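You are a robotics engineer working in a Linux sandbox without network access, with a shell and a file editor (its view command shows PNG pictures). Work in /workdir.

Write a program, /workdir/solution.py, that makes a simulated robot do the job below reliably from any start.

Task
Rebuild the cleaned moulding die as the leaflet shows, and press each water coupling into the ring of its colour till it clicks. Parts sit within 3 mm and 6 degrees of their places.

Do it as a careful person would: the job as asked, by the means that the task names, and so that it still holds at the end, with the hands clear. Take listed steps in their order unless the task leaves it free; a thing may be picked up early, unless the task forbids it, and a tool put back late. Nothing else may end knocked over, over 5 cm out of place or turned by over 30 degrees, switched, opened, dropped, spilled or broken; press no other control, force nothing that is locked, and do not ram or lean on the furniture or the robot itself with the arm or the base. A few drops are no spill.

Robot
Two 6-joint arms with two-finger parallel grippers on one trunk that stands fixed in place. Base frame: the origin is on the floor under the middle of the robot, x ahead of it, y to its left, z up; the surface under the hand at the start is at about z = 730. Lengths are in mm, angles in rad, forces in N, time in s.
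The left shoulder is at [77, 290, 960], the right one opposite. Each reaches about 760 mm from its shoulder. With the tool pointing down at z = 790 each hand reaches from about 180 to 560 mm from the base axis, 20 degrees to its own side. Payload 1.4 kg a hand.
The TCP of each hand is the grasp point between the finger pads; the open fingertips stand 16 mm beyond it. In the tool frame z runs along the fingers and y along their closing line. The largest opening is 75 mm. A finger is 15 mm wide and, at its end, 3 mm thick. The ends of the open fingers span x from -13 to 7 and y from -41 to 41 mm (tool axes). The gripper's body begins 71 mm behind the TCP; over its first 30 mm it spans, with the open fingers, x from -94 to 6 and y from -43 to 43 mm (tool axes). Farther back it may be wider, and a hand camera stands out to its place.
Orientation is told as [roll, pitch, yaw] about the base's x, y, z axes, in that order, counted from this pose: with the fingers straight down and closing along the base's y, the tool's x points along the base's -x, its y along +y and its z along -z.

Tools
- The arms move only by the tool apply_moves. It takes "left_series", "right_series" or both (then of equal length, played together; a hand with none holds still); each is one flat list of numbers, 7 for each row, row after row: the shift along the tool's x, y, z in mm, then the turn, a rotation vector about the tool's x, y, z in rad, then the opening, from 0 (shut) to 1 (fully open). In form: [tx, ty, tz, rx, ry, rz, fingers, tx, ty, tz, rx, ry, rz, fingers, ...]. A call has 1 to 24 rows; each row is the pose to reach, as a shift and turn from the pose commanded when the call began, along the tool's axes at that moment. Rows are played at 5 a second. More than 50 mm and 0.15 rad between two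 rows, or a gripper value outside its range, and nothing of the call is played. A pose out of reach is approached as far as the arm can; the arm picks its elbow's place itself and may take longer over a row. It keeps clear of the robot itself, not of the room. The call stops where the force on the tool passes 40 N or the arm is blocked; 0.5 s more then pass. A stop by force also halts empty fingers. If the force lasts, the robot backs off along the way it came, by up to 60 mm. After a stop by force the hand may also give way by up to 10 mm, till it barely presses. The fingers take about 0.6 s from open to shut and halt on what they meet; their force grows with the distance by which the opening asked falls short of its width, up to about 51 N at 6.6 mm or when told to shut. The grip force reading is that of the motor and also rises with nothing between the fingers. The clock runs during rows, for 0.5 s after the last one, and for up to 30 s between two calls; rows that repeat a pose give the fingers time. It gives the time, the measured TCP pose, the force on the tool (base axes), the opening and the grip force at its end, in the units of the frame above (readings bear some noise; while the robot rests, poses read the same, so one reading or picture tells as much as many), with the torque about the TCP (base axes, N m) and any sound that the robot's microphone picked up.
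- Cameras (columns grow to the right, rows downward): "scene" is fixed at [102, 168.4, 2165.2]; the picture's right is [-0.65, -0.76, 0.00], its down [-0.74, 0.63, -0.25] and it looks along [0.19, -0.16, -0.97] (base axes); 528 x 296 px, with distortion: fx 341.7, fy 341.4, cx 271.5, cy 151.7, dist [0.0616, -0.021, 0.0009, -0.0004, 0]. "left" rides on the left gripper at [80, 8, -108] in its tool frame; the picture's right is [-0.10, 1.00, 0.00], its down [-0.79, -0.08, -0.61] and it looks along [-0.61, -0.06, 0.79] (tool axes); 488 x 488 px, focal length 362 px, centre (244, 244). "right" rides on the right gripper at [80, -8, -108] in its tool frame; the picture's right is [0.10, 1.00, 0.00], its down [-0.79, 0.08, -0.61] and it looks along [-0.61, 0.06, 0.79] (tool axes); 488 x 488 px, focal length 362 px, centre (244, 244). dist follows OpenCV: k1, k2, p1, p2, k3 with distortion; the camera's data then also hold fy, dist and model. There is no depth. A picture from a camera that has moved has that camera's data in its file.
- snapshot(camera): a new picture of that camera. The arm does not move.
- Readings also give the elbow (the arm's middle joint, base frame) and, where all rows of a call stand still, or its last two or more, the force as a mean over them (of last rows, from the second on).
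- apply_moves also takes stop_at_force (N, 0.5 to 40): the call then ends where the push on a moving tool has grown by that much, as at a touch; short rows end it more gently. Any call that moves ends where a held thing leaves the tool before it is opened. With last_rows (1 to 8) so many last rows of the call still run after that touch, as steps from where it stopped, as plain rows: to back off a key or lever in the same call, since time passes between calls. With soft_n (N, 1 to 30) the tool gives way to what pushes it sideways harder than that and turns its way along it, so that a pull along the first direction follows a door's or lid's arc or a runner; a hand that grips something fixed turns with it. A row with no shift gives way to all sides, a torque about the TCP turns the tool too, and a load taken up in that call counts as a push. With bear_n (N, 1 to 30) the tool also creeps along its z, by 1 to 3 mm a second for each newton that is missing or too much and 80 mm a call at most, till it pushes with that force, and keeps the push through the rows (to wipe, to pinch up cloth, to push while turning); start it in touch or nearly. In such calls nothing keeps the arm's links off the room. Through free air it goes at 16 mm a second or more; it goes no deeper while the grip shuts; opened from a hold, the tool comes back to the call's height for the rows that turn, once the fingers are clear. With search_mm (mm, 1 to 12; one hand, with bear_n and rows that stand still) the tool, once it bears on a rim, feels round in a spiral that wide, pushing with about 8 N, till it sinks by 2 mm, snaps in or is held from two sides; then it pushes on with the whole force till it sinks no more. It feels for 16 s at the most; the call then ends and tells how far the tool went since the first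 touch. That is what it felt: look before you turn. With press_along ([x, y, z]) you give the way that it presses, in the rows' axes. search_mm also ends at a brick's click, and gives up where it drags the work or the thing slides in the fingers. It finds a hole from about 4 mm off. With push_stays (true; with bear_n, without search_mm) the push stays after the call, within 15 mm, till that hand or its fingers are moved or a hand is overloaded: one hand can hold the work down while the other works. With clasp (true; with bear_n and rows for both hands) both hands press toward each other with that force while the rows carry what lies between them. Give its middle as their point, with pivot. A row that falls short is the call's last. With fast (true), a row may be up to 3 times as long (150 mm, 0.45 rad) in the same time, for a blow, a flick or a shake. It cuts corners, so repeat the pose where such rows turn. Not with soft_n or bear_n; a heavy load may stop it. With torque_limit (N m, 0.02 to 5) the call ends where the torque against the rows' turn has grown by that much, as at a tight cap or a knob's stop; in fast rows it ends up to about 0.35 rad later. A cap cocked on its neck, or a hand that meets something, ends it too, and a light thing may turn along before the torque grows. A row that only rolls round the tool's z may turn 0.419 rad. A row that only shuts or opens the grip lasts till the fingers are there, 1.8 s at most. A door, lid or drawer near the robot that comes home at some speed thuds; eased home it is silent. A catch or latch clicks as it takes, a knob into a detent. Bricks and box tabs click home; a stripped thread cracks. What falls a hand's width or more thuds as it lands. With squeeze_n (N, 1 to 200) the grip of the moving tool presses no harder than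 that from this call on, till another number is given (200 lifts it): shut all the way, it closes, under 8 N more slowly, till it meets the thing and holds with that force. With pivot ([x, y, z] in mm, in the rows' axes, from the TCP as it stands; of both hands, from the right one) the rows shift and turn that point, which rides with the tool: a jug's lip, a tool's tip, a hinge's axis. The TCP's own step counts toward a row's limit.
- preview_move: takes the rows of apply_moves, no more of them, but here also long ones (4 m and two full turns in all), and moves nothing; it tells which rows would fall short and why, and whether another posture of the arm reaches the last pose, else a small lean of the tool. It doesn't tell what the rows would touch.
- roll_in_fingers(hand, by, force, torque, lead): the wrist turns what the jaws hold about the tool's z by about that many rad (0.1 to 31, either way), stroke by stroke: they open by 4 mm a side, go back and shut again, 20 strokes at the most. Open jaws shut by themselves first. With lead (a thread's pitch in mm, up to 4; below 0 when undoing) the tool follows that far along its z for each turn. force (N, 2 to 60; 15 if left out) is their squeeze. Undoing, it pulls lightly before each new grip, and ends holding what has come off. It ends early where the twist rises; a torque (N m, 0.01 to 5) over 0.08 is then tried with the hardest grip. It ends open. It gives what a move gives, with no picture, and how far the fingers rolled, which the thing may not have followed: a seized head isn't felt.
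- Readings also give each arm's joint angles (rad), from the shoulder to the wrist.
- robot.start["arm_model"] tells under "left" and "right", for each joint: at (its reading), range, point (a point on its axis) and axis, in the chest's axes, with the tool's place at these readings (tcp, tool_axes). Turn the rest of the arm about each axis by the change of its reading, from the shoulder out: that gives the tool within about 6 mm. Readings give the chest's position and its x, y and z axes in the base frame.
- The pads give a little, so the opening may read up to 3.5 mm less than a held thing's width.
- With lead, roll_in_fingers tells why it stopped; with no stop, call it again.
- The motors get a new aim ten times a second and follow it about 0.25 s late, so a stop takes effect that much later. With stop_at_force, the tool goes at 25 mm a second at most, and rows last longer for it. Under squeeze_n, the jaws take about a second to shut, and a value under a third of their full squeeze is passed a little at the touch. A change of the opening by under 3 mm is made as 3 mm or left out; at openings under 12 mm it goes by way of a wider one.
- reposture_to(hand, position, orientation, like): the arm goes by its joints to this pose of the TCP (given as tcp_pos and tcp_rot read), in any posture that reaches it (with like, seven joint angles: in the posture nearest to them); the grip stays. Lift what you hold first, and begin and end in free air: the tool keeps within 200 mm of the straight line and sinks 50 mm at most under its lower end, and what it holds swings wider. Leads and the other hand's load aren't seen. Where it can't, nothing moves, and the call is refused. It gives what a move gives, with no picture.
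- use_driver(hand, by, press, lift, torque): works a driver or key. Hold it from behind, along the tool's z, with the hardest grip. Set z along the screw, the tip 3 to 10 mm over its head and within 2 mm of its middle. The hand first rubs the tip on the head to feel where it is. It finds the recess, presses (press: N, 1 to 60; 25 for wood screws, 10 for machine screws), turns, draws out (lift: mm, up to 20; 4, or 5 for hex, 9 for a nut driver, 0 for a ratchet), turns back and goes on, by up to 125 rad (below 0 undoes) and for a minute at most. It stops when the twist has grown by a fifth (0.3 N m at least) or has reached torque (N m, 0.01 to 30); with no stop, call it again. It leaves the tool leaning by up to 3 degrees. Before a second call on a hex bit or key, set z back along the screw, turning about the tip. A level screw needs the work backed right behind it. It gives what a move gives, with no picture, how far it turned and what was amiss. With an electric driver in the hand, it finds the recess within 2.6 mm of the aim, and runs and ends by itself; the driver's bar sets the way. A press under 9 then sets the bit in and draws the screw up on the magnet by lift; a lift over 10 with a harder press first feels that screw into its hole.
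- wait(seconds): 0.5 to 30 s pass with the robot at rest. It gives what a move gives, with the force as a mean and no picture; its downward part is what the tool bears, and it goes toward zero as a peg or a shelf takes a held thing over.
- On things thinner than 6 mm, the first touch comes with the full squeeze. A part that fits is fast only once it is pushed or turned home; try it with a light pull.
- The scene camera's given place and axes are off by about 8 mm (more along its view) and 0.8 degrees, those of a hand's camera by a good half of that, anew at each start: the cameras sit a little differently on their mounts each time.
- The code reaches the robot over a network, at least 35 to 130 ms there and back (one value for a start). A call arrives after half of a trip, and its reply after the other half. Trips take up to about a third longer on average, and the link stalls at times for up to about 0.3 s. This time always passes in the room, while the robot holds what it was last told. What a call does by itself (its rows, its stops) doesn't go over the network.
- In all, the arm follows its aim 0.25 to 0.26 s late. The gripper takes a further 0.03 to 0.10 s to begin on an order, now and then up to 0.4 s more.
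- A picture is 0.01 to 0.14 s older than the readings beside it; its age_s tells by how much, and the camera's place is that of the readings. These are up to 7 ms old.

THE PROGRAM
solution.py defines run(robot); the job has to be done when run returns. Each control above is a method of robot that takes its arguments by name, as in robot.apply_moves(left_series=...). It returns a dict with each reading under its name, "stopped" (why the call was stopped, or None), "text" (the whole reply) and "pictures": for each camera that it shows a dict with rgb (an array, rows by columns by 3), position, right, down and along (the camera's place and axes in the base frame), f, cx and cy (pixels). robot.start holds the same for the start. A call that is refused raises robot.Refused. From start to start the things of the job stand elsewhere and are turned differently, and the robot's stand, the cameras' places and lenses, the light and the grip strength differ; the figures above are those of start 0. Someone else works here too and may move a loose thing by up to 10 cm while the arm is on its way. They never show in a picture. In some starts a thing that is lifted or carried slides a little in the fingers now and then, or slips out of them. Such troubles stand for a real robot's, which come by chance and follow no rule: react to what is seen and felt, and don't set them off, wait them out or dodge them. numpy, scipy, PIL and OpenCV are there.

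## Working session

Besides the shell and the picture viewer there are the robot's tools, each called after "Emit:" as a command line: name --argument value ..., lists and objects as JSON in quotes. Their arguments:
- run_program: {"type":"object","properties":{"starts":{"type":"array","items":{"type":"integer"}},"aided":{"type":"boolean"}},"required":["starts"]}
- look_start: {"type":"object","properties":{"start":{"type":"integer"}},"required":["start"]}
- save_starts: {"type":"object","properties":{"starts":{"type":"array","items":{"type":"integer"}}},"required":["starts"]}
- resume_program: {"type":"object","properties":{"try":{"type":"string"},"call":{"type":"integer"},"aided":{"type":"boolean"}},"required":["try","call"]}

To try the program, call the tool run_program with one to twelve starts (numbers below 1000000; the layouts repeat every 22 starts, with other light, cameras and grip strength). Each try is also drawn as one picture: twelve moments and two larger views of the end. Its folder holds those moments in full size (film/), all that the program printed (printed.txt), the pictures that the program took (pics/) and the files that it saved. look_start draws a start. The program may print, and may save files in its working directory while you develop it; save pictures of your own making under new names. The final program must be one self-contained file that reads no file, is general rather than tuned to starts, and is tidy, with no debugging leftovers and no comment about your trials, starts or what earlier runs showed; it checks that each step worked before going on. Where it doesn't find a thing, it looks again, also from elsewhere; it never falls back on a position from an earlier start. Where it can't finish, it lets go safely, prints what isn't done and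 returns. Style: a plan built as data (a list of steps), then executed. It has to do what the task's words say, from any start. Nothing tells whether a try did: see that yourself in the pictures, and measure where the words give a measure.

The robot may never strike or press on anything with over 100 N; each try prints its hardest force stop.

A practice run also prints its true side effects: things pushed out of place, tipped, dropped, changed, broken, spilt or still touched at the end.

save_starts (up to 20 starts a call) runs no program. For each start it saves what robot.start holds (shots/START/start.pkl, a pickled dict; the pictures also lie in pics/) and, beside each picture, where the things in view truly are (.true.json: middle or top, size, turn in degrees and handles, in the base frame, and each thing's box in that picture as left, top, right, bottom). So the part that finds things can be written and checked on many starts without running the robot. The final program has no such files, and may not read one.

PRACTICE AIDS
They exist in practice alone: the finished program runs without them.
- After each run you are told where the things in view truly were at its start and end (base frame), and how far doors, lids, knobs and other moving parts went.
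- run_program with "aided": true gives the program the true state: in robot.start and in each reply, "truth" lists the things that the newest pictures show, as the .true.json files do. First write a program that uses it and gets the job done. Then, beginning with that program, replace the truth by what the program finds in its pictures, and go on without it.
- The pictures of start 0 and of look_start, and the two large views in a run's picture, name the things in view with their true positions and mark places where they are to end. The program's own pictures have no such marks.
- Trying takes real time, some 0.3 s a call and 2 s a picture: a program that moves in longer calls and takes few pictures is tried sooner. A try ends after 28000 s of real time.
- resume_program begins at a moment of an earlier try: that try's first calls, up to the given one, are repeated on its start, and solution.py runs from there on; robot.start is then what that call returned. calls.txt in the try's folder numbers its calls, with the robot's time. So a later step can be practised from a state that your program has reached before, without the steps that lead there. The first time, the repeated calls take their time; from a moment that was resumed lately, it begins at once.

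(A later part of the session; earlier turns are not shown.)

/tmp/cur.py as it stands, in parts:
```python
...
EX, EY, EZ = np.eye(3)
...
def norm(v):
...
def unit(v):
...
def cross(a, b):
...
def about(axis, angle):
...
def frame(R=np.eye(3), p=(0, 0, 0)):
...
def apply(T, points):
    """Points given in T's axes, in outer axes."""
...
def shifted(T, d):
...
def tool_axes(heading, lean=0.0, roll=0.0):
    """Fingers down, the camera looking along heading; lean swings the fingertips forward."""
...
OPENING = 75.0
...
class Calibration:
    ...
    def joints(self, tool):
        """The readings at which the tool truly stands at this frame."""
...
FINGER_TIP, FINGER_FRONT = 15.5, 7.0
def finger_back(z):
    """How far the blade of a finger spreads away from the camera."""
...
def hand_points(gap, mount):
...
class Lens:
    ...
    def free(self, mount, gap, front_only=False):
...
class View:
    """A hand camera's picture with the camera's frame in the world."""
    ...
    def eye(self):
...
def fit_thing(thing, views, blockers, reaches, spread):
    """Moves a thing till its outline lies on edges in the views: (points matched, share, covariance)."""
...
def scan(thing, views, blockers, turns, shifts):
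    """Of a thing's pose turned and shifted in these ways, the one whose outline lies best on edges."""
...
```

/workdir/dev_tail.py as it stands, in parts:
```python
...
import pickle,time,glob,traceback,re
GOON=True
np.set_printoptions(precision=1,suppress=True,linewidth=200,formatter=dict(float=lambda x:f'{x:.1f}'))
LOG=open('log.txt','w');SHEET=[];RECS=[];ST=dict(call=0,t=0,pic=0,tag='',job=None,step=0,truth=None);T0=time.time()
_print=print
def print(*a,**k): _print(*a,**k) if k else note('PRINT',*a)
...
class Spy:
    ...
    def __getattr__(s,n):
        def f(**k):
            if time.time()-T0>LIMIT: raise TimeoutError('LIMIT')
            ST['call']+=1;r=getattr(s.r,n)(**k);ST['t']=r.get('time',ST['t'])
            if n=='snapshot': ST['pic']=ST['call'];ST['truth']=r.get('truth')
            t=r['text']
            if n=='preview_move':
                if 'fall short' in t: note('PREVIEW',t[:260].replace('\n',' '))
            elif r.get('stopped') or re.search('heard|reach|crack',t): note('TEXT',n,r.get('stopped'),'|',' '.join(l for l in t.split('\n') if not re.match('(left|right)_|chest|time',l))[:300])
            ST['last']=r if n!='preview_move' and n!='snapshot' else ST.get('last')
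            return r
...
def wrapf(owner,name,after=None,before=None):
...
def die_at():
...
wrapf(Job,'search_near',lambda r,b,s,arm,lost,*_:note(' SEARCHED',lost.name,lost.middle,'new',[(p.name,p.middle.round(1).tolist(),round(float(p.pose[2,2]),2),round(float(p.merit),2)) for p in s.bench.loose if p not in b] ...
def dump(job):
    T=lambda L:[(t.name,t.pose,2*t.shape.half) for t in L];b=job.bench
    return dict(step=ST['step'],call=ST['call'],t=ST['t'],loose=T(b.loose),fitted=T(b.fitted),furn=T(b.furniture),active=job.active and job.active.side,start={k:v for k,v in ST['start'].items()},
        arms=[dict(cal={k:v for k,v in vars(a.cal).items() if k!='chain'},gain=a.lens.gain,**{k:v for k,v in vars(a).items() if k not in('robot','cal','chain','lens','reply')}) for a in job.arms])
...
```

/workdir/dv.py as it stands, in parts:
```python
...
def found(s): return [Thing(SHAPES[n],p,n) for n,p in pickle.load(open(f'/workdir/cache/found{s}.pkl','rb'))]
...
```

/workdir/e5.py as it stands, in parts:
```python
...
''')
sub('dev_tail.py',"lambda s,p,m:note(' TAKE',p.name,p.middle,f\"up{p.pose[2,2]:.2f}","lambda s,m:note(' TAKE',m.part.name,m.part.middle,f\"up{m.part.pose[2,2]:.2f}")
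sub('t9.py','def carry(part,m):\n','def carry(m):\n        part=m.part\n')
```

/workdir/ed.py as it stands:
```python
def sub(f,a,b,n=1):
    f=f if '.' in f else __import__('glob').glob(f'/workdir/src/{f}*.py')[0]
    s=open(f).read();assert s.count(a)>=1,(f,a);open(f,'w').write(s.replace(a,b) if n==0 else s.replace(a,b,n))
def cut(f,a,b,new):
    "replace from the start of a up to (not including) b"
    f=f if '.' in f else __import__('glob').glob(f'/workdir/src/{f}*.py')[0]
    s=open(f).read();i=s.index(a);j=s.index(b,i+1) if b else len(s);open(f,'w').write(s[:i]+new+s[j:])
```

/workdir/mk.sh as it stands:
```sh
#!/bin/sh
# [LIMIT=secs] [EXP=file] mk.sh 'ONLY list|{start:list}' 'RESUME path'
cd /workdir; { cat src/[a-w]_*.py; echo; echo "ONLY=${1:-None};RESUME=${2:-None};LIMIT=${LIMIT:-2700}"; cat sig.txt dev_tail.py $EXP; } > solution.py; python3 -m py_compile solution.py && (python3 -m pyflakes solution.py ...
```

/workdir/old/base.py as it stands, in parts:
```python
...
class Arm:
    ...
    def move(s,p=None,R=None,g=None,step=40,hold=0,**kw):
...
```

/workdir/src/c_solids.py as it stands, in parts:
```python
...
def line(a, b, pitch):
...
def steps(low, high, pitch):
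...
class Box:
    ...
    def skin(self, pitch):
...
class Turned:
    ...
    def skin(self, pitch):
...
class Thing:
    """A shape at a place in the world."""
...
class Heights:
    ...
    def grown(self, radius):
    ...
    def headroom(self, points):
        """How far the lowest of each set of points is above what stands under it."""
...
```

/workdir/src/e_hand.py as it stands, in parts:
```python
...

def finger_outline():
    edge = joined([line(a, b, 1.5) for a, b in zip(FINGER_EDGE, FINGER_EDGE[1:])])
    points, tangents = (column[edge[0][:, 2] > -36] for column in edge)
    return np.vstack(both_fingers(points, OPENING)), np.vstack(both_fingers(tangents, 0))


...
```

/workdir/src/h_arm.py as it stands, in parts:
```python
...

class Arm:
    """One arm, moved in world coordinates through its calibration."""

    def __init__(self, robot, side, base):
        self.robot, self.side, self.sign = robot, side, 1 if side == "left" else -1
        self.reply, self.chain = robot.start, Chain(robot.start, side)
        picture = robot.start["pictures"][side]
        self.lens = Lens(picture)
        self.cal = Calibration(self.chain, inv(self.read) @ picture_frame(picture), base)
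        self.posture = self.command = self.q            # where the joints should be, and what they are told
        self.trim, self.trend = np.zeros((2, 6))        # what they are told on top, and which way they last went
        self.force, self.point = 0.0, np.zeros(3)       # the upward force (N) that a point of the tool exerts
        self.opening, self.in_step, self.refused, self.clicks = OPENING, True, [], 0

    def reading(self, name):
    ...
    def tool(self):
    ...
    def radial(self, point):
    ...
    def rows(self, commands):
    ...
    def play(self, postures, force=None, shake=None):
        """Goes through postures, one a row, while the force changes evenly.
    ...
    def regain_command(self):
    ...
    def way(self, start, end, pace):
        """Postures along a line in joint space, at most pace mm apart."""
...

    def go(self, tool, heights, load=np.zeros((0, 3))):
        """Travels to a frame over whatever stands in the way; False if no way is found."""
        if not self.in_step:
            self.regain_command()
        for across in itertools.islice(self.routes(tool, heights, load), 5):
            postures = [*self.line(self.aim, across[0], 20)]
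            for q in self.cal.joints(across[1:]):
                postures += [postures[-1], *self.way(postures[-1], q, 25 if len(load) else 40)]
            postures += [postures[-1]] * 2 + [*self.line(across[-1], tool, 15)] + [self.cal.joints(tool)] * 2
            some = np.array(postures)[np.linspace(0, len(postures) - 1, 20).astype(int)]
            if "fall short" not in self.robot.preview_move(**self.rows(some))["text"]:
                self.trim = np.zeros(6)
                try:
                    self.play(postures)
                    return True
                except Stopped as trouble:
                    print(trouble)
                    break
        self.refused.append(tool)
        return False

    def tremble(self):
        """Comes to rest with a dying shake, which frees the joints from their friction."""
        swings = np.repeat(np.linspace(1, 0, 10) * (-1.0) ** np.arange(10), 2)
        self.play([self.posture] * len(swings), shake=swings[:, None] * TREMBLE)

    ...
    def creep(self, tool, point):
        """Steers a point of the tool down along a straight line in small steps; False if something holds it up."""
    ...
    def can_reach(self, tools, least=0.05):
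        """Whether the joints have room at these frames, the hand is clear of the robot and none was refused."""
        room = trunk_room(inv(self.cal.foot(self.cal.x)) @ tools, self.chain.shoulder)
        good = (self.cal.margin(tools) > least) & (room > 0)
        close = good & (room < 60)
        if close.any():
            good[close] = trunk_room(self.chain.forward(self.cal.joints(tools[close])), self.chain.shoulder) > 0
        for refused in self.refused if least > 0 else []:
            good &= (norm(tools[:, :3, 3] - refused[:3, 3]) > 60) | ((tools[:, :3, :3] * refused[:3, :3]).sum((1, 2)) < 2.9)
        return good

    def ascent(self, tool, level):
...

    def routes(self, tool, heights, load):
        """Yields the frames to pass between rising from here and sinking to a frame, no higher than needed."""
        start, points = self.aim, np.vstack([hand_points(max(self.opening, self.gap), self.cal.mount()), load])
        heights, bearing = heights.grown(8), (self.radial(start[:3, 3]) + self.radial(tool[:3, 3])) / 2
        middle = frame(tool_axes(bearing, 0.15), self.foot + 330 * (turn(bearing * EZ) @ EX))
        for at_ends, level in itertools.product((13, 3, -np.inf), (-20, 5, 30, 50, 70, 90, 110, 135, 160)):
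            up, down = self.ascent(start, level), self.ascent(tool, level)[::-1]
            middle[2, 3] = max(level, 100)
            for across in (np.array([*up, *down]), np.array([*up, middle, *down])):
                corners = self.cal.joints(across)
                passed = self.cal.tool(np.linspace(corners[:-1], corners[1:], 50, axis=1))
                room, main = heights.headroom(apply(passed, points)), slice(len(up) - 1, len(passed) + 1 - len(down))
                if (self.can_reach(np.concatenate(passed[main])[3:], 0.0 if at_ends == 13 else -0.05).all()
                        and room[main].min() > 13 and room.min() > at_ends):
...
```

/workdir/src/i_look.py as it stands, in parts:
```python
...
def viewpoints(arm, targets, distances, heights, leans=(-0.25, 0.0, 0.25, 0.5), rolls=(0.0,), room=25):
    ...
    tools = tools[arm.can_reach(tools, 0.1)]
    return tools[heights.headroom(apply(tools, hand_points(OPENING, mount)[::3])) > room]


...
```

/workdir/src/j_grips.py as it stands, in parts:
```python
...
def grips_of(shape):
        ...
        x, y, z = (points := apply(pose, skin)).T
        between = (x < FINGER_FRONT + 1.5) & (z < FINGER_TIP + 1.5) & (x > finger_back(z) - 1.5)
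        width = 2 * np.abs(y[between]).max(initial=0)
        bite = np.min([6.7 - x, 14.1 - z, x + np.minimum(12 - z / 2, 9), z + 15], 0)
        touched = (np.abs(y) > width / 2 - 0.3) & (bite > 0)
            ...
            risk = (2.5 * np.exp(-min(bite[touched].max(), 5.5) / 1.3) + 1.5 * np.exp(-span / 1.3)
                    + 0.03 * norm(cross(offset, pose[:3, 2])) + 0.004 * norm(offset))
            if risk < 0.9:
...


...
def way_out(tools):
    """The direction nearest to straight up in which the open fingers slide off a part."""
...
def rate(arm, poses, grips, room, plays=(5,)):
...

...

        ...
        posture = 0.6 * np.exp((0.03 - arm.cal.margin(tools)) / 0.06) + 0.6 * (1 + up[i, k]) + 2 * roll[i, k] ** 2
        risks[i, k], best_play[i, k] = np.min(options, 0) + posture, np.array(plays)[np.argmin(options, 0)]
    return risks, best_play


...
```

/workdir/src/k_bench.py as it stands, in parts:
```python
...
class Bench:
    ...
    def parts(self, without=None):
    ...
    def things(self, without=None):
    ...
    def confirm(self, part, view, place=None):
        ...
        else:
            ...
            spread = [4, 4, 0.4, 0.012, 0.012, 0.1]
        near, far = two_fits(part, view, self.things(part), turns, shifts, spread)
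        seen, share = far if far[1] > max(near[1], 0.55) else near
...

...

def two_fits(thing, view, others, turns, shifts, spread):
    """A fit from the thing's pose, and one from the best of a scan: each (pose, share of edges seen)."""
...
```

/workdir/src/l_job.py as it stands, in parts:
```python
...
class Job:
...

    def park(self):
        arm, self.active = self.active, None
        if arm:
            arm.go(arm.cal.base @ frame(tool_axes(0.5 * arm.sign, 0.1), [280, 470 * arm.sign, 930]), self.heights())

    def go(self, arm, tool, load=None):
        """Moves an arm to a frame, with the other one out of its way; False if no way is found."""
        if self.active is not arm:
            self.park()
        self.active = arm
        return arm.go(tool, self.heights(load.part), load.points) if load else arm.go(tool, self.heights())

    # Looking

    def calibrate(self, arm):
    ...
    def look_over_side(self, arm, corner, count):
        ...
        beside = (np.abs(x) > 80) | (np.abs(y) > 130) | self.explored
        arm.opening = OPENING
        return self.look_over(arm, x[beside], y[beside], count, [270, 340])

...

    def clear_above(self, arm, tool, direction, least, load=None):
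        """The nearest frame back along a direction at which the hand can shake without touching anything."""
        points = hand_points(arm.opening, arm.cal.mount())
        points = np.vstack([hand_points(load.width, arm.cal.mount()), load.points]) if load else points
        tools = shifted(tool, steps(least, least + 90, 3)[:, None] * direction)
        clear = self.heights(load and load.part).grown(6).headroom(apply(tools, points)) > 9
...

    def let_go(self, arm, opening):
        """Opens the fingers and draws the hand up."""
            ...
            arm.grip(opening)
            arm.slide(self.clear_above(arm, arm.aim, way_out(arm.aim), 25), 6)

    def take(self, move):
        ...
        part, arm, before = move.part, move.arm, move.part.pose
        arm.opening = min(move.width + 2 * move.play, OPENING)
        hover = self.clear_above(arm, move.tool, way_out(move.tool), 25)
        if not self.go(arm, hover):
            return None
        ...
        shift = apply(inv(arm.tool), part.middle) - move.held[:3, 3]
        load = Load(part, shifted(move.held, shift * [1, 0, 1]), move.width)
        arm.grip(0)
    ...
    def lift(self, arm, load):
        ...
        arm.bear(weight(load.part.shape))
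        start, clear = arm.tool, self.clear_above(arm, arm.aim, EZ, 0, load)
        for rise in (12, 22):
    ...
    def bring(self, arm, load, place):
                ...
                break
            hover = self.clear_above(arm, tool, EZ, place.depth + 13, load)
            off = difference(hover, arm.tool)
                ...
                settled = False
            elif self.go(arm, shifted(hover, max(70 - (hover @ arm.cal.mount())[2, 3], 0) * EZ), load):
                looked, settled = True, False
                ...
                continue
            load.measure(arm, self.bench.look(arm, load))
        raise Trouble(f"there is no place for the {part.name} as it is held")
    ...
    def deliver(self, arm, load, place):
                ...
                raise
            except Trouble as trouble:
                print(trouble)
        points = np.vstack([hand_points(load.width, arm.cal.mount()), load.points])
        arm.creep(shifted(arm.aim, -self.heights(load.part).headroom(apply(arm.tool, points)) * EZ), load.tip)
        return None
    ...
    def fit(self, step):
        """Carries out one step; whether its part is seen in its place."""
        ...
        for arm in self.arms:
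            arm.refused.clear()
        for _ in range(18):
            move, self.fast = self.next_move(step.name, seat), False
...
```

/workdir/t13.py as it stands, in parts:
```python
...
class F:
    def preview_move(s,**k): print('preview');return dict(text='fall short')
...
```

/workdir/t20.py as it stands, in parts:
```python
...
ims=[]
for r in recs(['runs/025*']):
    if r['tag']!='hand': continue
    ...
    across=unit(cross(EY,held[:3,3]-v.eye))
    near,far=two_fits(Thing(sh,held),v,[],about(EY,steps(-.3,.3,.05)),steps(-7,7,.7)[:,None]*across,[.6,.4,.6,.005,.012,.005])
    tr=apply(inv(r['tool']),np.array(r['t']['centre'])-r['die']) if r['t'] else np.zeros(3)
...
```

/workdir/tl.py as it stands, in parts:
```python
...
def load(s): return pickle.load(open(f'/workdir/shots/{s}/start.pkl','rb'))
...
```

View /workdir/v/pv.png

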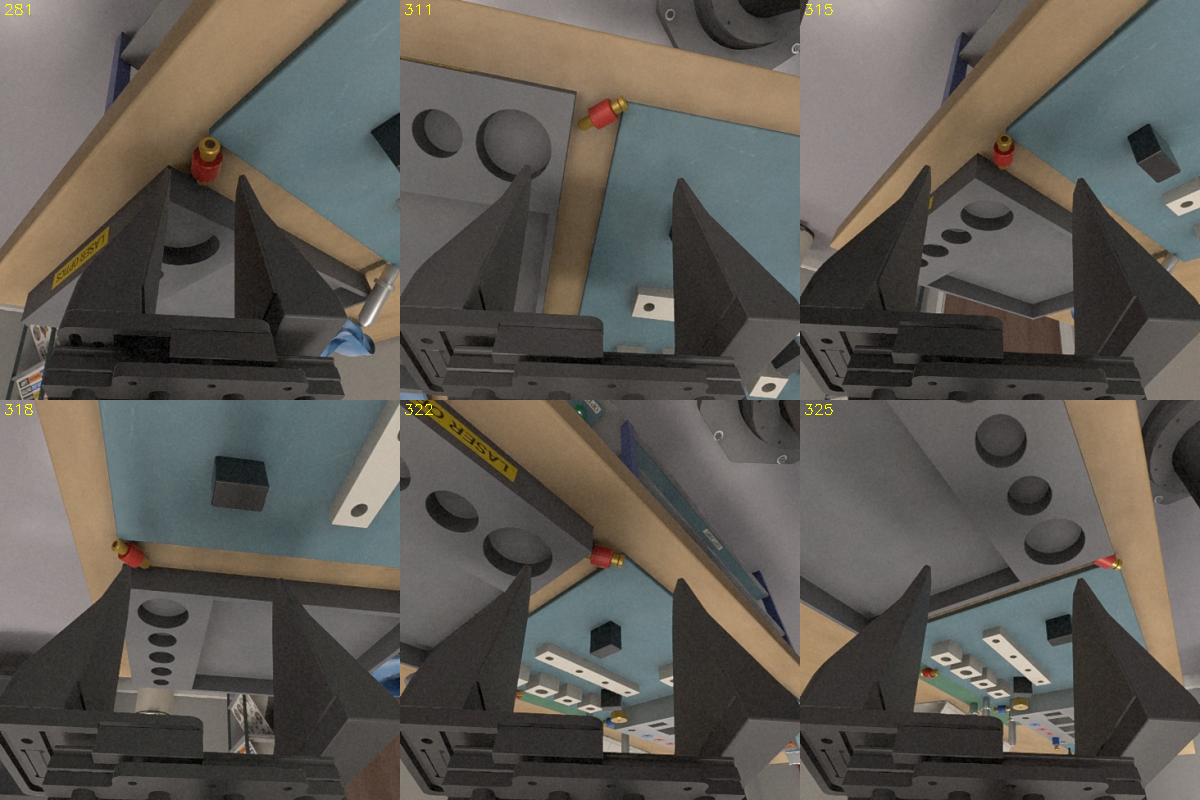

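```bash
cd /workdir && df -h . | tail -1; sed -n 1,110p src/f_view.py; cat src/g_votes.py
```

```text
/dev/vda        252G  6.6G   75G   9% /


# ----------------------------------------------------------------- pictures

def picture_frame(picture):
    axes = np.c_[picture["right"], picture["down"], picture["along"]]
    return frame(nearest_rotation(axes), picture["position"])


def sample(image, pixels):
    pixels = np.asarray(pixels, np.float32)
    flat = pixels.reshape(-1, 2)
    count = len(flat)
    grid = np.concatenate([flat, np.zeros((-count % 512 or 512, 2), np.float32)]).reshape(-1, 512, 2)
    values = cv2.remap(image, grid, None, cv2.INTER_LINEAR)
    return values.reshape((-1,) + image.shape[2:])[:count].reshape(pixels.shape[:-1] + image.shape[2:])


class Lens:
    """A hand camera's optics, and which of its pixels the hand leaves free."""

    def __init__(self, picture):
        self.f, self.centre = picture["f"], np.array([picture["cx"], picture["cy"]], float)
        self.size, self.gain = np.shape(picture["rgb"])[:2], np.ones(3)

    def project(self, local):
        return self.centre + self.f * local[..., :2] / np.maximum(local[..., 2:], 1.0)

    def free(self, mount, gap, front_only=False):
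        mask = np.zeros(self.size, np.uint8)
        mask[3:-3, 3:-3] = 1
        for patch in hand_cover(gap, front_only):
            pixels = np.clip(self.project(apply(inv(mount), patch)), -3000, 3000)
            cv2.fillConvexPoly(mask, cv2.convexHull(np.rint(pixels).astype(np.int32)), 0)
        return 255 * cv2.erode(mask, np.ones((3, 3) if front_only else (7, 7), np.uint8))


class View:
    """A hand camera's picture with the camera's frame in the world."""

    def __init__(self, rgb, lens, camera, free):
        self.rgb, self.lens, self.camera, self.free = rgb, lens, camera, free
        self.logarithm = (4000 * np.log(self.smooth() + 25)).astype(np.uint16)

    def smooth(self):
        return cv2.GaussianBlur(np.asarray(self.rgb, np.float32), (0, 0), 0.8)

    def tones(self, pixels):
        return sample(self.logarithm, pixels) * np.float32(0.01)

    @property
    def eye(self):
        return self.camera[:3, 3]

    def project(self, points, camera=None):
        camera = self.camera if camera is None else camera
        return self.lens.project((points - camera[:3, 3]) @ camera[:3, :3])

    def rays(self, pixels):
        flat = (np.asarray(pixels, float) - self.lens.centre) / self.lens.f
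        return unit(np.concatenate([flat, np.ones_like(flat[..., :1])], -1)) @ self.camera[:3, :3].T

    def ground(self, pixels, z):
        rays = self.rays(pixels)
        return self.eye + rays * ((z - self.eye[2]) / np.minimum(rays[..., 2], -1e-3))[..., None]

    def sees(self, points, blockers=()):
        seen = sample(self.free, self.project(points)) == 255
        for thing in blockers:
            seen[seen] = ~thing.hides(self.eye, points[seen])
        return seen

    def normals(self, points, tangents):
        pixels = self.project(points)
        along = unit(self.project(points + 0.1 * tangents) - pixels)
        return pixels, np.c_[along[:, 1], -along[:, 0]]

    def edges(self, pixels, normals, reach, least=1.0):
        """For each pixel, the offset along its normal to the likeliest edge, and its strength."""
        offsets = np.arange(-reach - 1, reach + 1.01, 0.5)
        across = pixels[:, None] + normals[:, None] * offsets[:, None]
        side = (normals[:, ::-1] * [-1, 1])[:, None]
        profile = self.tones([across + k * side for k in (-1.2, 0, 1.2)]).mean(0)
        slope = norm(profile[:, 2:] - profile[:, :-2])
        before, here, after = slope[:, :-2], slope[:, 1:-1], slope[:, 2:]
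        peaks = (here >= before) & (here > after) & (here > least)
        merit = peaks * np.sqrt(np.minimum(here, 12)) * np.exp(-0.5 * (offsets[2:-2] / (0.8 * reach)) ** 2)
        pick = np.arange(len(pixels)), merit.argmax(1)
        a, b, c = before[pick], here[pick], after[pick]
        found = offsets[2:-2][pick[1]] + 0.25 * (a - c) / np.minimum(a - 2 * b + c, -1e-6)
        return np.where(peaks[pick], found, 0.0), b * peaks[pick]

    def slopes(self, points, normals, pivot):
        """How far pixels move along their normals when the points are nudged about a pivot."""
        R = self.camera[:3, :3]
        local = (points - self.eye) @ R
        depth = local[:, 2:]
        pull = np.c_[normals, -(normals * local[:, :2]).sum(1, keepdims=True) / depth] * self.lens.f / depth
        pull = pull @ R.T
        return np.c_[pull, cross(points - pivot, pull)]


def robust_step(J, offsets, scale, stiffness, drift, noise=0.5):
    """The nudge that explains the offsets, outliers aside, against a prior; and its information."""
    x = np.zeros(J.shape[1])
    for _ in range(6):
        weights = 1 / (1 + ((offsets - J @ x) / scale) ** 2) ** 2 / noise ** 2
        information = (J.T * weights) @ J + stiffness
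        x = np.linalg.solve(information, (J.T * weights) @ offsets - stiffness @ drift)
    return x, information


# ------------------------------------------------------- colours seen in space

UNSEEN, FLOOR, OTHER = 0, 1, 2
COLOURS = {"grey": 3, "black": 4, "brass": 5, "copper": 6, "red": 7, "blue": 8}
MAT_COLOUR = np.array([68, 90, 95.5])
TINTS = [(FLOOR, -0.25, 0.06), (FLOOR, 0.15, -0.27), (FLOOR, 0.19, -0.36), (FLOOR, -0.34, -0.2), (3, -0.04, -0.02),
         (5, 0.17, -0.7), (5, -0.05, -0.65), (6, 0.45, -0.42), (7, 0.9, -0.15), (8, -0.35, 0.45)]


def balance(views):
    """Sets the colour gain of the views' camera from the mat."""
    x, y = combinations(steps(-180, 120, 10), steps(-410, 410, 10))
    points = np.c_[x, y, 0 * x + MAT]
    seen = [sample(view.smooth(), view.project(points[view.sees(points, [DIE] + RACKS)])) for view in views]
    views[0].lens.gain = MAT_COLOUR / np.median(np.vstack(seen), 0)


def patch(view, points, margin):
    """The pixels that a convex set of points covers, with a margin of so many."""
    mask, local = np.zeros(view.lens.size, np.uint8), apply(inv(view.camera), points)
    local = local[local[:, 2] > 20]
    if len(local) > 2:
        cv2.fillConvexPoly(mask, cv2.convexHull(np.rint(view.lens.project(local)).astype(np.int32)), 1)
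    return (cv2.dilate if margin > 0 else cv2.erode)(mask, np.ones((2 * abs(margin) + 1,) * 2, np.uint8)) > 0


def labels(view, known):
    """Each pixel's colour. On a known thing its own colours count for nothing, unless they stand out from a grey top."""
    rgb = view.smooth() * view.lens.gain.astype(np.float32)
    tone = np.log(rgb + 8)
    red, blue = tone[..., 0] - tone[..., 1], tone[..., 2] - tone[..., 1]
    nearest = np.argmin([(red - a) ** 2 + (blue - b) ** 2 for _, a, b in TINTS], 0)
    label = np.array([tint[0] for tint in TINTS], np.uint8)[nearest]
    label[(rgb.max(-1) < 46) & (label <= COLOURS["grey"])] = COLOURS["black"]
    relief, tops = np.full(view.lens.size, 128, np.uint8), {}
    for thing in (thing for thing in known if thing is DIE or thing.name == "steel insert"):
        rim = thing.shape.edges[0]
        top = tops[thing] = patch(view, apply(thing.pose, rim[rim[:, 2] == thing.shape.half[2]]), -3) & (view.free > 0)
        for _, (mouth, _) in MOUTHS if thing is DIE else ():
            top &= ~patch(view, mouth, 3)
        if top.any():
            relief[top] = np.clip(128 + 50 * (tone[top, 1] - np.median(tone[top, 1])), 0, 255)
    odd = cv2.absdiff(relief, cv2.medianBlur(relief, 71)) > 4
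    for thing in known:
        own = [i for name, i in COLOURS.items() if {name, "any"} & set(thing.shape.core[1])]
        covered = patch(view, apply(thing.pose, thing.shape.edges[0]), 2) & ~(odd & tops.get(thing, False))
        label[covered & np.isin(label, own)] = OTHER
    return label * (view.free > 0)


class Votes:
    """For each cell of space and each colour: how well the views agree that the colour is there."""

    def __init__(self, views, low, high, pitch, known=()):
        self.low, self.pitch = np.array(low, float), pitch
        self.size = np.ceil((np.array(high) - low) / pitch).astype(int) + 1
        self.share = {name: np.zeros(self.size[[2, 0, 1]], np.float16) for name in [*COLOURS, "floor"]}
        bits = np.uint64(1) << np.arange(9, dtype=np.uint64) * np.uint64(7)
        bits[UNSEEN] = 0
        labelled = [labels(view, known) for view in views]
        x, y = np.ogrid[:self.size[0], :self.size[1]]
        for k in range(self.size[2]):
            packed = np.zeros(self.size[:2], np.uint64)
            for view, label in zip(views, labelled):
                f, (cx, cy) = view.lens.f, view.lens.centre
                P = np.array([[f, 0, cx], [0, f, cy], [0, 0, 1]]) @ inv(view.camera)[:3]
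                H = np.c_[P[:, 1] * pitch, P[:, 0] * pitch, P @ [*self.low[:2], self.low[2] + k * pitch, 1]]
                seen = cv2.warpPerspective(label, H, packed.shape[::-1], flags=cv2.WARP_INVERSE_MAP | cv2.INTER_NEAREST)
                depth = H[2, 0] * y + (H[2, 1] * x + H[2, 2])
                packed += bits[seen * ((depth > 40) & (depth < 520))]
            counts = [(packed >> np.uint64(7 * i)).astype(np.uint8) & 127 for i in range(9)]
            rest = 0.3 * sum(counts) + 1.2 * counts[FLOOR] + 1
            for name, i in COLOURS.items():
                self.share[name][k] = counts[i] / (0.7 * counts[i] + rest)
            self.share["floor"][k] = counts[FLOOR] / (sum(counts) + 0.5)

    def cells(self, points):
        index = np.clip(np.rint((points - self.low) / self.pitch).astype(int), 0, self.size - 1)
        return index[..., 2], index[..., 0], index[..., 1]

    def agreement(self, shape, poses):
        """How well a shape at each pose is filled with its colours and has none of them round it."""
        scores = []
        for colour in set(shape.core[1]):
            inner, outer = (self.share[colour][self.cells(apply(poses, points[np.array(names) == colour]))]
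                            for points, names in (shape.core, shape.halo))
            scores.append(inner.mean(-1, dtype=np.float32) - outer.mean(-1, dtype=np.float32))
        return (np.min(scores, 0) + np.mean(scores, 0)) / 2


def find_face(votes, width, height, xs, ys, headings):
    """The frame at the foot of a wide thing's near face, x pointing into it, and how clearly it stands out."""
    inner = [[5, y, 0] for y in steps(8 - width / 2, width / 2 - 8, 30)]
    outer = [[-5, y, 0] for _, y, _ in inner]
    for x, side in zip(*combinations(steps(5, 45, 4), [-1, 1])):
        inner.append([x, side * (width / 2 - 5), height])
        outer.append([x, side * (width / 2 + 5), height])
    x, y, heading = combinations(xs, ys, headings)
    faces = frame(about(EZ, heading), np.c_[x, y, 0 * x + TABLE])

    def floor(points):
        return np.concatenate([votes.share["floor"][votes.cells(apply(some, points))].mean(1)
                               for some in np.array_split(faces, len(faces) // 2000 + 1)])

    contrast = floor(outer) - floor(inner)
    return faces[contrast.argmax()], contrast.max()


def find_furniture(views):
    """The leaflet on its stand behind the mat and the case beside it, as far as they are there."""
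    votes = Votes(views, [-300, -720, TABLE + 1], [420, 720, TABLE + 31], 3.0)
    wanted = [("leaflet", Box((297, 420, 4), "any"), frame(turn(-LEAFLET_TILT * EY), [3, 0, 5]) @ frame(p=[148.5, 0, -2]),
               0, steps(120, 340, 4), steps(-400, 400, 5), steps(-0.4, 0.4, 0.025)),
              ("case", Box((226, 306, 30), "any"), frame(p=[113, 0, 15]),
               30, steps(-140, 70, 5), steps(-560, -425, 4), steps(-0.3, 0.3, 0.025) - np.pi / 2)]
    found = []
    for name, shape, offset, *ranges in wanted:
        face, contrast = find_face(votes, 2 * shape.half[1], *ranges)
        if contrast > 0.15:
            found.append(Thing(shape, face @ offset, name))
            fit_thing(found[-1], views, [DIE], (12, 9, 7, 5, 3, 2), [8, 8, 0.3, 0.001, 0.001, 0.02])
    return found
```

```bash
cd /workdir && cp -r src old/src_025 && python3 - <<'E'
from ed import *
# hand points
sub('e_hand','''def finger_outline():''','''def swept_points(gap, mount):
    """The hand's points, and points on the way that its fingertips take as they shut."""
    return np.vstack([hand_points(gap, mount), [[1, y, FINGER_TIP] for y in steps(-gap / 2, gap / 2, 12)]])


def finger_outline():''')
# arm
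sub('h_arm','''        self.opening, self.in_step, self.refused, self.clicks = OPENING, True, [], 0
''','''        self.opening, self.in_step, self.clicks = OPENING, True, 0
        self.refused, self.failed = [], []              # frames that were not reached, and those at which a grip went wrong
''')
cut('h_arm','    def go(self, tool, heights','    def tremble','''    def go(self, tool, heights, opening, points):
        """Takes points that ride with the tool over whatever stands in the way to a frame; False if no way is found.

        The fingers take the new opening once the hand has risen.
        """
        if not self.in_step:
            self.regain_command()
        for across in itertools.islice(self.routes(tool, heights, points), 5):
            rising = self.line(self.aim, across[0], 20)
            onward = [rising[-1]]
            for q in self.cal.joints(across[1:]):
                onward += [onward[-1], *self.way(onward[-1], q, 40 if opening else 25)]
            onward += [onward[-1]] * 2 + [*self.line(across[-1], tool, 15)] + [self.cal.joints(tool)] * 2
            postures = np.vstack([rising, onward[1:]])
            some = postures[np.linspace(0, len(postures) - 1, 20).astype(int)]
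            if "fall short" not in self.robot.preview_move(**self.rows(some))["text"]:
                self.trim = np.zeros(6)
                try:
                    if opening != self.opening:
                        self.play(rising)
                        self.opening, postures = opening, onward
                    self.play(postures)
                    return True
                except Stopped as trouble:
                    print(trouble)
                    break
        self.refused.append(tool)
        return False

''')
sub('h_arm','''        for refused in self.refused if least > 0 else []:
            good &= (norm(tools[:, :3, 3] - refused[:3, 3]) > 60) | ((tools[:, :3, :3] * refused[:3, :3]).sum((1, 2)) < 2.9)
        return good
''','''        return good & (count_near(tools, self.refused, 60, 0.32) == 0) if least > 0 else good
''')
sub('h_arm','''class Arm:''','''def count_near(tools, others, distance, angle):
    """For each frame: how many of the others lie within a distance and an angle of it."""
    near = [(norm(tools[:, :3, 3] - other[:3, 3]) < distance)
            & ((tools[:, :3, :3] * other[:3, :3]).sum((1, 2)) > 1 + 2 * np.cos(angle)) for other in others]
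    return np.sum(near, 0)


class Arm:''')
sub('h_arm','''    def routes(self, tool, heights, load):''','''    def routes(self, tool, heights, points):''')
sub('h_arm','''        start, points = self.aim, np.vstack([hand_points(max(self.opening, self.gap), self.cal.mount()), load])
        heights, bearing = heights.grown(8), (self.radial(start[:3, 3]) + self.radial(tool[:3, 3])) / 2
''','''        start, heights = self.aim, heights.grown(8)
        bearing = (self.radial(start[:3, 3]) + self.radial(tool[:3, 3])) / 2
''')
sub('i_look','''    return tools[heights.headroom(apply(tools, hand_points(OPENING, mount)[::3])) > room]''',
'''    return tools[heights.grown(25).headroom(apply(tools, hand_points(OPENING - 30, mount)[::3])) > room]''')
# grips
sub('j_grips','''        between = (x < FINGER_FRONT + 1.5) & (z < FINGER_TIP + 1.5) & (x > finger_back(z) - 1.5)
        width = 2 * np.abs(y[between]).max(initial=0)
''','''        outside = np.max([x - FINGER_FRONT, z - FINGER_TIP, finger_back(z) - x], 0)
        width = 2 * np.abs(y[outside < 1.5]).max(initial=0)
''')
sub('j_grips','''                    + 0.03 * norm(cross(offset, pose[:3, 2])) + 0.004 * norm(offset))''','''                    + 2 * np.exp(-outside[np.abs(y) > width / 2 + 0.6].min(initial=9))
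                    + 0.03 * norm(cross(offset, pose[:3, 2])) + 0.004 * norm(offset))''')
sub('j_grips','''        risks[i, k], best_play[i, k] = np.min(options, 0) + posture, np.array(plays)[np.argmin(options, 0)]
''','''        risks[i, k] = np.min(options, 0) + posture + 0.7 * count_near(tools, arm.failed, 15, 0.2)
        best_play[i, k] = np.array(plays)[np.argmin(options, 0)]
''')
# bench
cut('k_bench','def two_fits(',None,'''def two_fits(thing, view, others, scans, spread):
    """A fit from the thing's pose, and the best fit from scans over turns and shifts: each (pose, share of edges seen)."""
    fits = []
    for pose in [thing.pose] + [scan(thing, [view], others, turns, shifts) for turns, shifts in scans]:
        trial = Thing(thing.shape, pose)
        count, share, _ = fit_thing(trial, [view], others, (5, 4, 3, 2, 2), spread)
        fits.append((trial.pose, share * min(1, count / 30)))
    return fits[0], max(fits[1:], key=lambda fit: fit[1])


class Load:
    """A part in an arm's hand: its frame in tool axes, and the width at which it is held."""

    def __init__(self, arm, part, held, width):
        self.arm, self.part, self.held, self.width = arm, part, held, width

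    @property
    def points(self):
        """Points on the part and on the hand that holds it."""
        return np.vstack([apply(self.held, self.part.shape.skin(6.0)), hand_points(self.width, self.arm.cal.mount())])

    @property
    def tip(self):
        return apply(self.held, -self.part.shape.half[2] * EZ)

    def measure(self, view):
        """Corrects how the part sits between the fingers, as far as a view shows it clearly."""
        lens, mount, slips = self.arm.lens, self.arm.cal.mount(), steps(-7, 7, 0.7)[:, None]
        close = View(view.rgb, lens, mount, lens.free(mount, self.arm.gap, True))
        across, axis = unit(cross(EY, self.held[:3, 3] - close.eye)), self.held[:3, 2]
        scans = [(about(EY, steps(-0.3, 0.3, 0.05)), slips * across)]
        scans += [(np.eye(3)[None], slips * direction) for direction in (across, axis, cross(EY, axis))]
        near, far = two_fits(Thing(self.part.shape, self.held), close, [], scans, [0.6, 0.4, 0.6, 0.005, 0.012, 0.005])
        if far[1] > max(near[1] + 0.15, min(near[1] + 0.3, 0.62)):
            self.held = far[0]
        elif near[1] > 0.58:
            self.held = near[0]
''')
sub('k_bench','self.things(part), turns, shifts, spread)','self.things(part), [(turns, shifts)], spread)')
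# job
cut('l_job','    def park(self):','    # Looking','''    def park(self):
        arm = self.active
        if arm:
            self.go(arm, arm.cal.base @ frame(tool_axes(0.5 * arm.sign, 0.1), [280, 470 * arm.sign, 930]))
        self.active = None

    def go(self, arm, tool, opening=OPENING):
        """Moves an empty hand to a frame, with the other arm out of its way; False if no way is found."""
        if self.active is not arm:
            self.park()
        self.active = arm
        return arm.go(tool, self.heights(), opening, swept_points(max(opening, arm.gap), arm.cal.mount()))

''')
sub('l_job','''        arm.opening = OPENING
''','',0)
cut('l_job','    def clear_above(','    def let_go','''    def clear_above(self, tool, direction, least, points, without=None):
        """The nearest frame back along a direction at which points of the tool can shake without touching anything."""
        tools = shifted(tool, steps(least, least + 90, 3)[:, None] * direction)
        clear = self.heights(without).grown(6).headroom(apply(tools, points)) > 9
        return tools[clear.argmax() if clear.any() else -1]

''')
sub('l_job','self.clear_above(arm, arm.aim, way_out(arm.aim), 25), 6)','self.clear_above(arm.aim, way_out(arm.aim), 25, hand_points(opening, arm.cal.mount())), 6)')
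sub('l_job','''        arm.opening = min(move.width + 2 * move.play, OPENING)
        hover = self.clear_above(arm, move.tool, way_out(move.tool), 25)
        if not self.go(arm, hover):''','''        opening = min(move.width + 2 * move.play, OPENING)
        hover = self.clear_above(move.tool, way_out(move.tool), 25, hand_points(opening, arm.cal.mount()))
        if not self.go(arm, hover, opening):''')
sub('l_job','load = Load(part, shifted','load = Load(arm, part, shifted')
sub('l_job','self.clear_above(arm, arm.aim, EZ, 0, load)','self.clear_above(arm.aim, EZ, 0, load.points, load.part)')
sub('l_job','self.clear_above(arm, tool, EZ, place.depth + 13, load)','self.clear_above(tool, EZ, place.depth + 13, load.points, part)')
sub('l_job','''            elif self.go(arm, shifted(hover, max(70 - (hover @ arm.cal.mount())[2, 3], 0) * EZ), load):''',
'''            elif arm.go(shifted(hover, max(70 - (hover @ arm.cal.mount())[2, 3], 0) * EZ), self.heights(part), 0, load.points):''')
sub('l_job','load.measure(arm, self.bench','load.measure(self.bench')
sub('l_job','''        points = np.vstack([hand_points(load.width, arm.cal.mount()), load.points])
        arm.creep(shifted(arm.aim, -self.heights(load.part).headroom(apply(arm.tool, points)) * EZ), load.tip)''',
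'''        arm.creep(shifted(arm.aim, -self.heights(load.part).headroom(apply(arm.tool, load.points)) * EZ), load.tip)''')
sub('l_job','''        except Trouble as trouble:
            print(trouble)
        if load and not place:''','''        except Trouble as trouble:
            print(trouble)
            arm.failed += [] if load else [move.tool]
        if load and not place:''')
sub('l_job','''            arm.refused.clear()
''','''            arm.refused, arm.failed = [], []
''')
sub('dev_tail.py','GOON=True','GOON=True')
sub('dev_tail.py','def dump(job):','''def _ep(r,b,s,wanted,hints=()):
    T=lambda L:[(t.name,t.pose,2*t.shape.half) for t in L];job=ST['job']
    pickle.dump(dict(views=[dict(png=cv2.imencode('.png',np.asarray(v.rgb))[1],camera=v.camera,free=cv2.imencode('.png',v.free)[1],gain=v.lens.gain,f=v.lens.f) for v in s.views],wanted=wanted,hints=T(hints),furn=T(job.bench.furniture),parts=T(job.bench.parts()),
        low=s.votes.low[:2],high=s.votes.low[:2]+(s.votes.size[:2]-1)*2,found=T(r),truth=dict(TRUTH),die=die_at()),open(f"ep{ST['call']}.pkl",'wb'))
wrapf(Search,'find',_ep)
def dump(job):''')
sub('dev_tail.py',"ST['truth']=r.get('truth')","ST['truth']=r.get('truth');TRUTH.update({(t['name'],*np.round(np.array(t['centre'][:2])/6)):dict(t,call=ST['call']) for t in r.get('truth') or []})")
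sub('dev_tail.py',"SHEET=[];","SHEET=[];TRUTH={};")
E
grep -n "hand_points\|arm.opening\|\.opening" src/*.py | grep -v "^src/e_hand"; sed -i 's/near,far=two_fits(Thing(sh,held),v,\[\],about(EY,steps(-.3,.3,.05)),steps(-7,7,.7)\[:,None\]\*across,/sl=steps(-7,7,.7)[:,None];ax=held[:3,2];near,far=two_fits(Thing(sh,held),v,[],[(about(EY,steps(-.3,.3,.05)),sl*across)]+[(np.eye(3)[None],sl*d) for d in (across,ax,cross(EY,ax))],/; s/if r\[.err.\]<1.8 and r\[.share.\]>.58: continue/if r["share"]>.5: continue/; s/runs\/025\*/runs\/02[45]*/' t20.py; ulimit -v 2500000; export OMP_NUM_THREADS=1; python3 t20.py | head -50
```

```text
src/h_arm.py:48:        self.opening, self.in_step, self.clicks = OPENING, True, 0
src/h_arm.py:88:        table = np.c_[moves[:, :3, 3], turns, np.full(len(moves), self.opening / OPENING)]
src/h_arm.py:102:            if self.opening == 0 and self.gap < 3:
src/h_arm.py:176:                    if opening != self.opening:
src/h_arm.py:178:                        self.opening, postures = opening, onward
src/h_arm.py:228:        self.opening = float(np.clip(opening, 0, OPENING))
src/i_look.py:13:    return tools[heights.grown(25).headroom(apply(tools, hand_points(OPENING - 30, mount)[::3])) > room]
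src/k_bench.py:126:        return np.vstack([apply(self.held, self.part.shape.skin(6.0)), hand_points(self.width, self.arm.cal.mount())])
src/l_job.py:158:            arm.slide(self.clear_above(arm.aim, way_out(arm.aim), 25, hand_points(opening, arm.cal.mount())), 6)
src/l_job.py:164:        hover = self.clear_above(move.tool, way_out(move.tool), 25, hand_points(opening, arm.cal.mount()))
_start1 554 short cor near 0.31 [-0.9 -0.6  1. ] far 0.56 [-0.8 -0.2  1.2] 2.8 axis.view -0.95
_start1 557 short cor near 0.38 [-0.9 -0.2  1.8] far 0.66 [-0.7  0.1  2. ] 2.8 axis.view -0.95
start10 285 short cor near 0.26 [1.5 0.3 3.2] far 0.65 [-1.6 -0.5  2.6] 0.6 axis.view -0.82
start10 288 short cor near 0.18 [1.6 0.9 3.7] far 0.75 [-0.6  0.1  2. ] 0.4 axis.view -0.82
start17 398 short cor near 0.29 [-0.5 -0.4 -0.8] far 0.48 [-0.2 -0.4 -0.5] 0.2 axis.view 0.85
start17 556 tall core near 0.52 [-0.8 -0.3  0.4] far 0.74 [-1.1 -0.3  0.5] -0.6 axis.view -0.95
_start3 521 short cor near 0.49 [0.2 0.4 1. ] far 0.49 [0.2 0.4 1. ] 0.2 axis.view -0.98
_start3 533 short cor near 0.43 [-0.6 -0.1  1.6] far 0.59 [-0.2  0.3  2. ] 2.8 axis.view -0.98
_start3 550 short cor near 0.43 [ 0.1 -0.5  0.2] far 0.54 [ 0.6 -0.6  0.7] 5.5 axis.view -0.98
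_start3 644 short cor near 0.43 [0.  0.5 0.8] far 0.39 [0.1 0.5 0.9] -0.0 axis.view -0.98
_start3 649 short cor near 0.34 [0.5 0.1 0.3] far 0.34 [0.6 0.1 0.4] 0.1 axis.view -0.98
_start3 655 short cor near 0.37 [ 0.1 -0.2  0.1] far 0.37 [ 2.1 -0.3  1.5] 11.5 axis.view -0.98
_start3 660 short cor near 0.34 [-0.6 -0.5  0.8] far 0.39 [ 1.5 -0.5  2.2] 11.7 axis.view -0.98
_start3 666 short cor near 0.39 [ 0.5 -0.4  0.3] far 0.42 [ 2.3 -0.3  1.6] 11.1 axis.view -0.98
_start3 670 short cor near 0.36 [ 0.3  0.1 -0.5] far 0.39 [ 0.8  0.2 -0.7] 0.2 axis.view -0.98
_start3 729 short cor near 0.37 [0.3 0.7 0.4] far 0.47 [0.4 0.6 0.5] 0.0 axis.view -0.98
_start3 734 short cor near 0.49 [-0.1 -0.1  0.3] far 0.47 [ 0.1 -0.1  0.4] -0.0 axis.view -0.98
_start3 740 short cor near 0.49 [-0.3 -0.3  1.1] far 0.49 [-0.2 -0.2  1.2] 0.0 axis.view -0.98
_start3 745 short cor near 0.33 [0.2 0.1 0.4] far 0.39 [1.7 0.1 1.4] 5.5 axis.view -0.98
_start3 755 short cor near 0.47 [ 2.3 -0.9  1.2] far 0.55 [ 3.4 -0.8  1.8] 5.8 axis.view -0.96
_start3 758 short cor near 0.43 [ 1.5 -0.3  1. ] far 0.47 [ 2.5 -0.2  1.6] 5.8 axis.view -0.96
_start3 834 short cor near 0.52 [ 1.6 -0.4  1.2] far 0.36 [ 2.6 -0.4  1.9] 5.7 axis.view -0.96
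_start3 838 short cor near 0.47 [2.1 0.1 0.9] far 0.52 [2.2 0.1 0.9] 0.0 axis.view -0.96
_start3 895 short cor near 0.40 [-0.8  0.2  1. ] far 0.45 [-0.5  0.2  0.4] 0.1 axis.view -0.98
_start3 900 short cor near 0.46 [-0.7 -0.3  1. ] far 0.59 [ 2.9 -0.1 -4.8] -0.2 axis.view -0.98
_start3 907 short cor near 0.40 [-0.6 -0.1  1.1] far 0.45 [-0.7 -0.   1.1] -0.0 axis.view -0.98
_start3 919 short cor near 0.35 [-0.3  0.3  1.4] far 0.61 [1.4 0.3 2.6] 11.5 axis.view -0.98
_start3 923 short cor near 0.26 [-0.7 -0.3  1. ] far 0.30 [ 0.5 -0.2  1.8] 5.5 axis.view -0.98
_start3 1017 short cor near 0.46 [ 0.2  0.4 -0. ] far 0.59 [0.8 0.4 0.5] 2.6 axis.view -0.98
_start3 1022 short cor near 0.36 [ 0.4 -0.  -0.9] far 0.48 [ 0.8  0.  -0.9] 0.2 axis.view -0.98
_start3 1033 short cor near 0.41 [0.5 0.2 0.1] far 0.54 [1.2 0.2 0.6] 2.7 axis.view -0.98
_start3 1044 short cor near 0.48 [ 0.8  0.3 -1.1] far 0.48 [ 1.   0.3 -1. ] -0.1 axis.view -0.98
_start3 1156 short cor near 0.49 [0.3 0.6 0.6] far 0.49 [0.3 0.6 0.6] 0.1 axis.view -0.98
_start3 1168 short cor near 0.47 [-0.1  0.1  0.4] far 0.47 [-0.1  0.1  0.4] 0.1 axis.view -0.98
_start3 1255 short cor near 0.49 [ 0.4  0.7 -0.1] far 0.59 [ 0.5  0.7 -0. ] 0.3 axis.view -0.98
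_start3 1433 short cor near 0.36 [-0.3  0.5  1.3] far 0.41 [ 1.1  0.6 -1.1] 0.2 axis.view -0.98
_start3 1438 short cor near 0.41 [0.6 0.7 0.7] far 0.58 [ 2.   0.8 -1.6] 0.1 axis.view -0.98
_start3 1525 short cor near 0.37 [ 0.2  0.7 -0. ] far 0.37 [1.1 0.7 0.6] 5.4 axis.view -0.98
_start3 1530 short cor near 0.49 [ 0.1  0.6 -0.1] far 0.49 [ 0.1  0.6 -0.1] 0.3 axis.view -0.98
_start3 1553 short cor near 0.44 [ 0.2 -0.3 -0.5] far 0.44 [ 0.2 -0.3 -0.5] 0.1 axis.view -0.98
_start3 1588 short cor near 0.30 [ 0.5  0.4 -0.7] far 0.52 [ 0.8  0.5 -0.4] 0.3 axis.view -0.98
_start3 1593 short cor near 0.48 [ 0.6  0.1 -0.7] far 0.63 [ 0.8  0.2 -0.5] 0.3 axis.view -0.98
_start3 2343 tall core near 0.21 [3.2 1.3 3.7] far 0.89 [-0.3  0.8  1.7] -14.5 axis.view -0.7
_start3 2347 tall core near 0.13 [2.9 1.1 3.2] far 0.63 [-0.5  0.6  1.3] -14.5 axis.view -0.7
_start3 2409 tall core near 0.13 [3.5 1.2 3.1] far 0.32 [0.2 1.1 1.4] -11.7 axis.view -0.7
_start3 2412 tall core near 0.07 [3.6 1.6 3.4] far 0.25 [-0.1  1.6  1.3] -11.7 axis.view -0.7
_start3 2480 tall core near 0.38 [3.7 1.3 3.4] far 0.27 [0.8 1.  4.2] -0.5 axis.view -0.7
_start5 485 short cor near 0.36 [0.5 0.1 0.5] far 0.64 [ 0.6 -0.   0.8] 2.8 axis.view -0.83
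_start5 864 lock bloc near 0.24 [ 3.9  0.  -0.3] far 0.66 [-2.8  0.2  1.6] -0.1 axis.view -0.64
_start5 867 lock bloc near 0.42 [ 2.7 -0.6 -0.8] far 0.52 [ 0.3 -0.5  0.9] -0.1 axis.view -0.64
```

```bash
cd /workdir && sed -i 's/runs\/02\[45\]\*/runs\/025*/' t20.py; ulimit -v 2500000; export OMP_NUM_THREADS=1; python3 t20.py | head -20; sed -n '/def test_plan/,$p' t9.py | head -5; cat t9.py | head -30
```

```text
_start0 838 guide pil near 0.14 [-1.5 -0.8 -2.4] far 0.77 [-0.5 -0.1  0.8] 0.0 axis.view -0.81
start10 822 blue wate near 0.48 [-1.6 -0.4  0.3] far 0.52 [ 1.7 -0.7  2.6] 17.4 axis.view -0.97
start12 855 guide pil near 0.21 [-3.5 -0.5 -1.4] far 0.50 [1.  0.1 1.2] 0.8 axis.view -0.98
start12 858 guide pil near 0.17 [-3.3 -0.2 -1.8] far 0.42 [1.8 0.3 0.1] 0.4 axis.view -0.98
start12 929 guide pil near 0.23 [-3.9 -0.1 -1.8] far 0.48 [0.7 0.7 1. ] 0.5 axis.view -0.98
start12 932 guide pil near 0.22 [-3.6 -0.7 -1.7] far 0.46 [-6.4 -0.3 -3.6] -16.4 axis.view -0.98
start12 993 guide pil near 0.21 [-4.   0.3 -2.1] far 0.91 [-1.2  0.4 -0.3] 0.3 axis.view -0.98
start12 996 guide pil near 0.30 [-3.3 -0.3 -1.8] far 0.91 [-0.2 -0.2  0.1] 0.3 axis.view -0.98
_start3 474 red water near 0.44 [ 0.3 -0.2 14. ] far 0.58 [-2.5 -0.1 12.3] 0.0 axis.view 0.05
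exec(open('dv.py').read())
def mkjob(s):
    S,V=survey(s);R=type('R',(),{'start':S['start']})();job=Job(R)
    for a in job.arms:
        c=S['cals'][a.side];a.cal.base,a.cal.x=c.base,c.x
    b=job.bench;b.furniture=furniture(s);b.ground=b.ground.plus(b.furniture);b.loose=found(s);job.explored=True;return job
if __name__=='__main__':
  for s in map(int,sys.argv[1:]):
    job=mkjob(s);t0=time.time();o=[];n=0
    def carry(m):
        part=m.part
        o.append(f"{part.name.replace(' water coupling','C').replace(' core pin','P').replace('guide ','')}{part.middle.round().astype(int).tolist()}{'^' if part.pose[2,2]>.9 else '_'} {desc(m)}");part.pose=m.place.pose;job.fast=True;R.append(m.risk)
    job.carry=carry;job.search_all=lambda:None
    print('==',s,job.arms[1].foot.round(),job.bench.missing())
    for i,step in enumerate(PLAN):
        o.clear();R=[];ok=job.fit(step);n+=len(o)
        if not ok:
            print(i,step.name,'FAIL',[(p.middle.round().tolist(),round(float(p.pose[2,2]),2)) for p in job.bench.loose if p.name==step.name],o)
            for p in [p for p in job.bench.loose if p.name==step.name][:1]: p.pose=job.seat(step).pose;job.bench.accept(step.name,job.seat(step))
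        elif max(R)>float(__import__('os').environ.get('RISK',4.5)): print(i,' | '.join(o))
    print('  carries',n,f'{time.time()-t0:.0f}s',flush=True)
```

```bash
cd /workdir && sed -i 's/min(near\[1\] + 0.3, 0.62)/min(near[1] + 0.25, 0.62)/' src/k_bench.py && ulimit -v 2500000; export OMP_NUM_THREADS=1; cd /workdir; time python3 t9.py 10 2>&1 | cut -c1-220 | tail; LIMIT=3900 ./mk.sh None
```

```text
== 10 [-417. -366.  187.] []
5 shortP[-211, 370, -37]_ l r4.80 lean-0.28 roll+0.00 w12+9 ->[-125, 150, -29]_ | shortP[-125, 150, -29]_ l r3.50 lean-0.52 roll+0.00 w12+9 ->[-56, 54, 16]^ | shortP[-56, 54, 16]^ l r0.82 lean-0.00 roll+0.00 w12+9 ->[-12
15 blueC[112, -101, -26]_ r r5.47 lean+0.54 roll+0.13 w17+3 ->[-125, -150, -27]_ | blueC[-125, -150, -27]_ r r2.67 lean-0.52 roll+0.00 w17+9 ->[-56, -108, 7]^ | blueC[-56, -108, 7]^ l r1.27 lean+0.39 roll+0.00 w17+9 ->[5
  carries 33 258s
real	4m19.249s
user	4m16.194s
sys	0m2.663s
```

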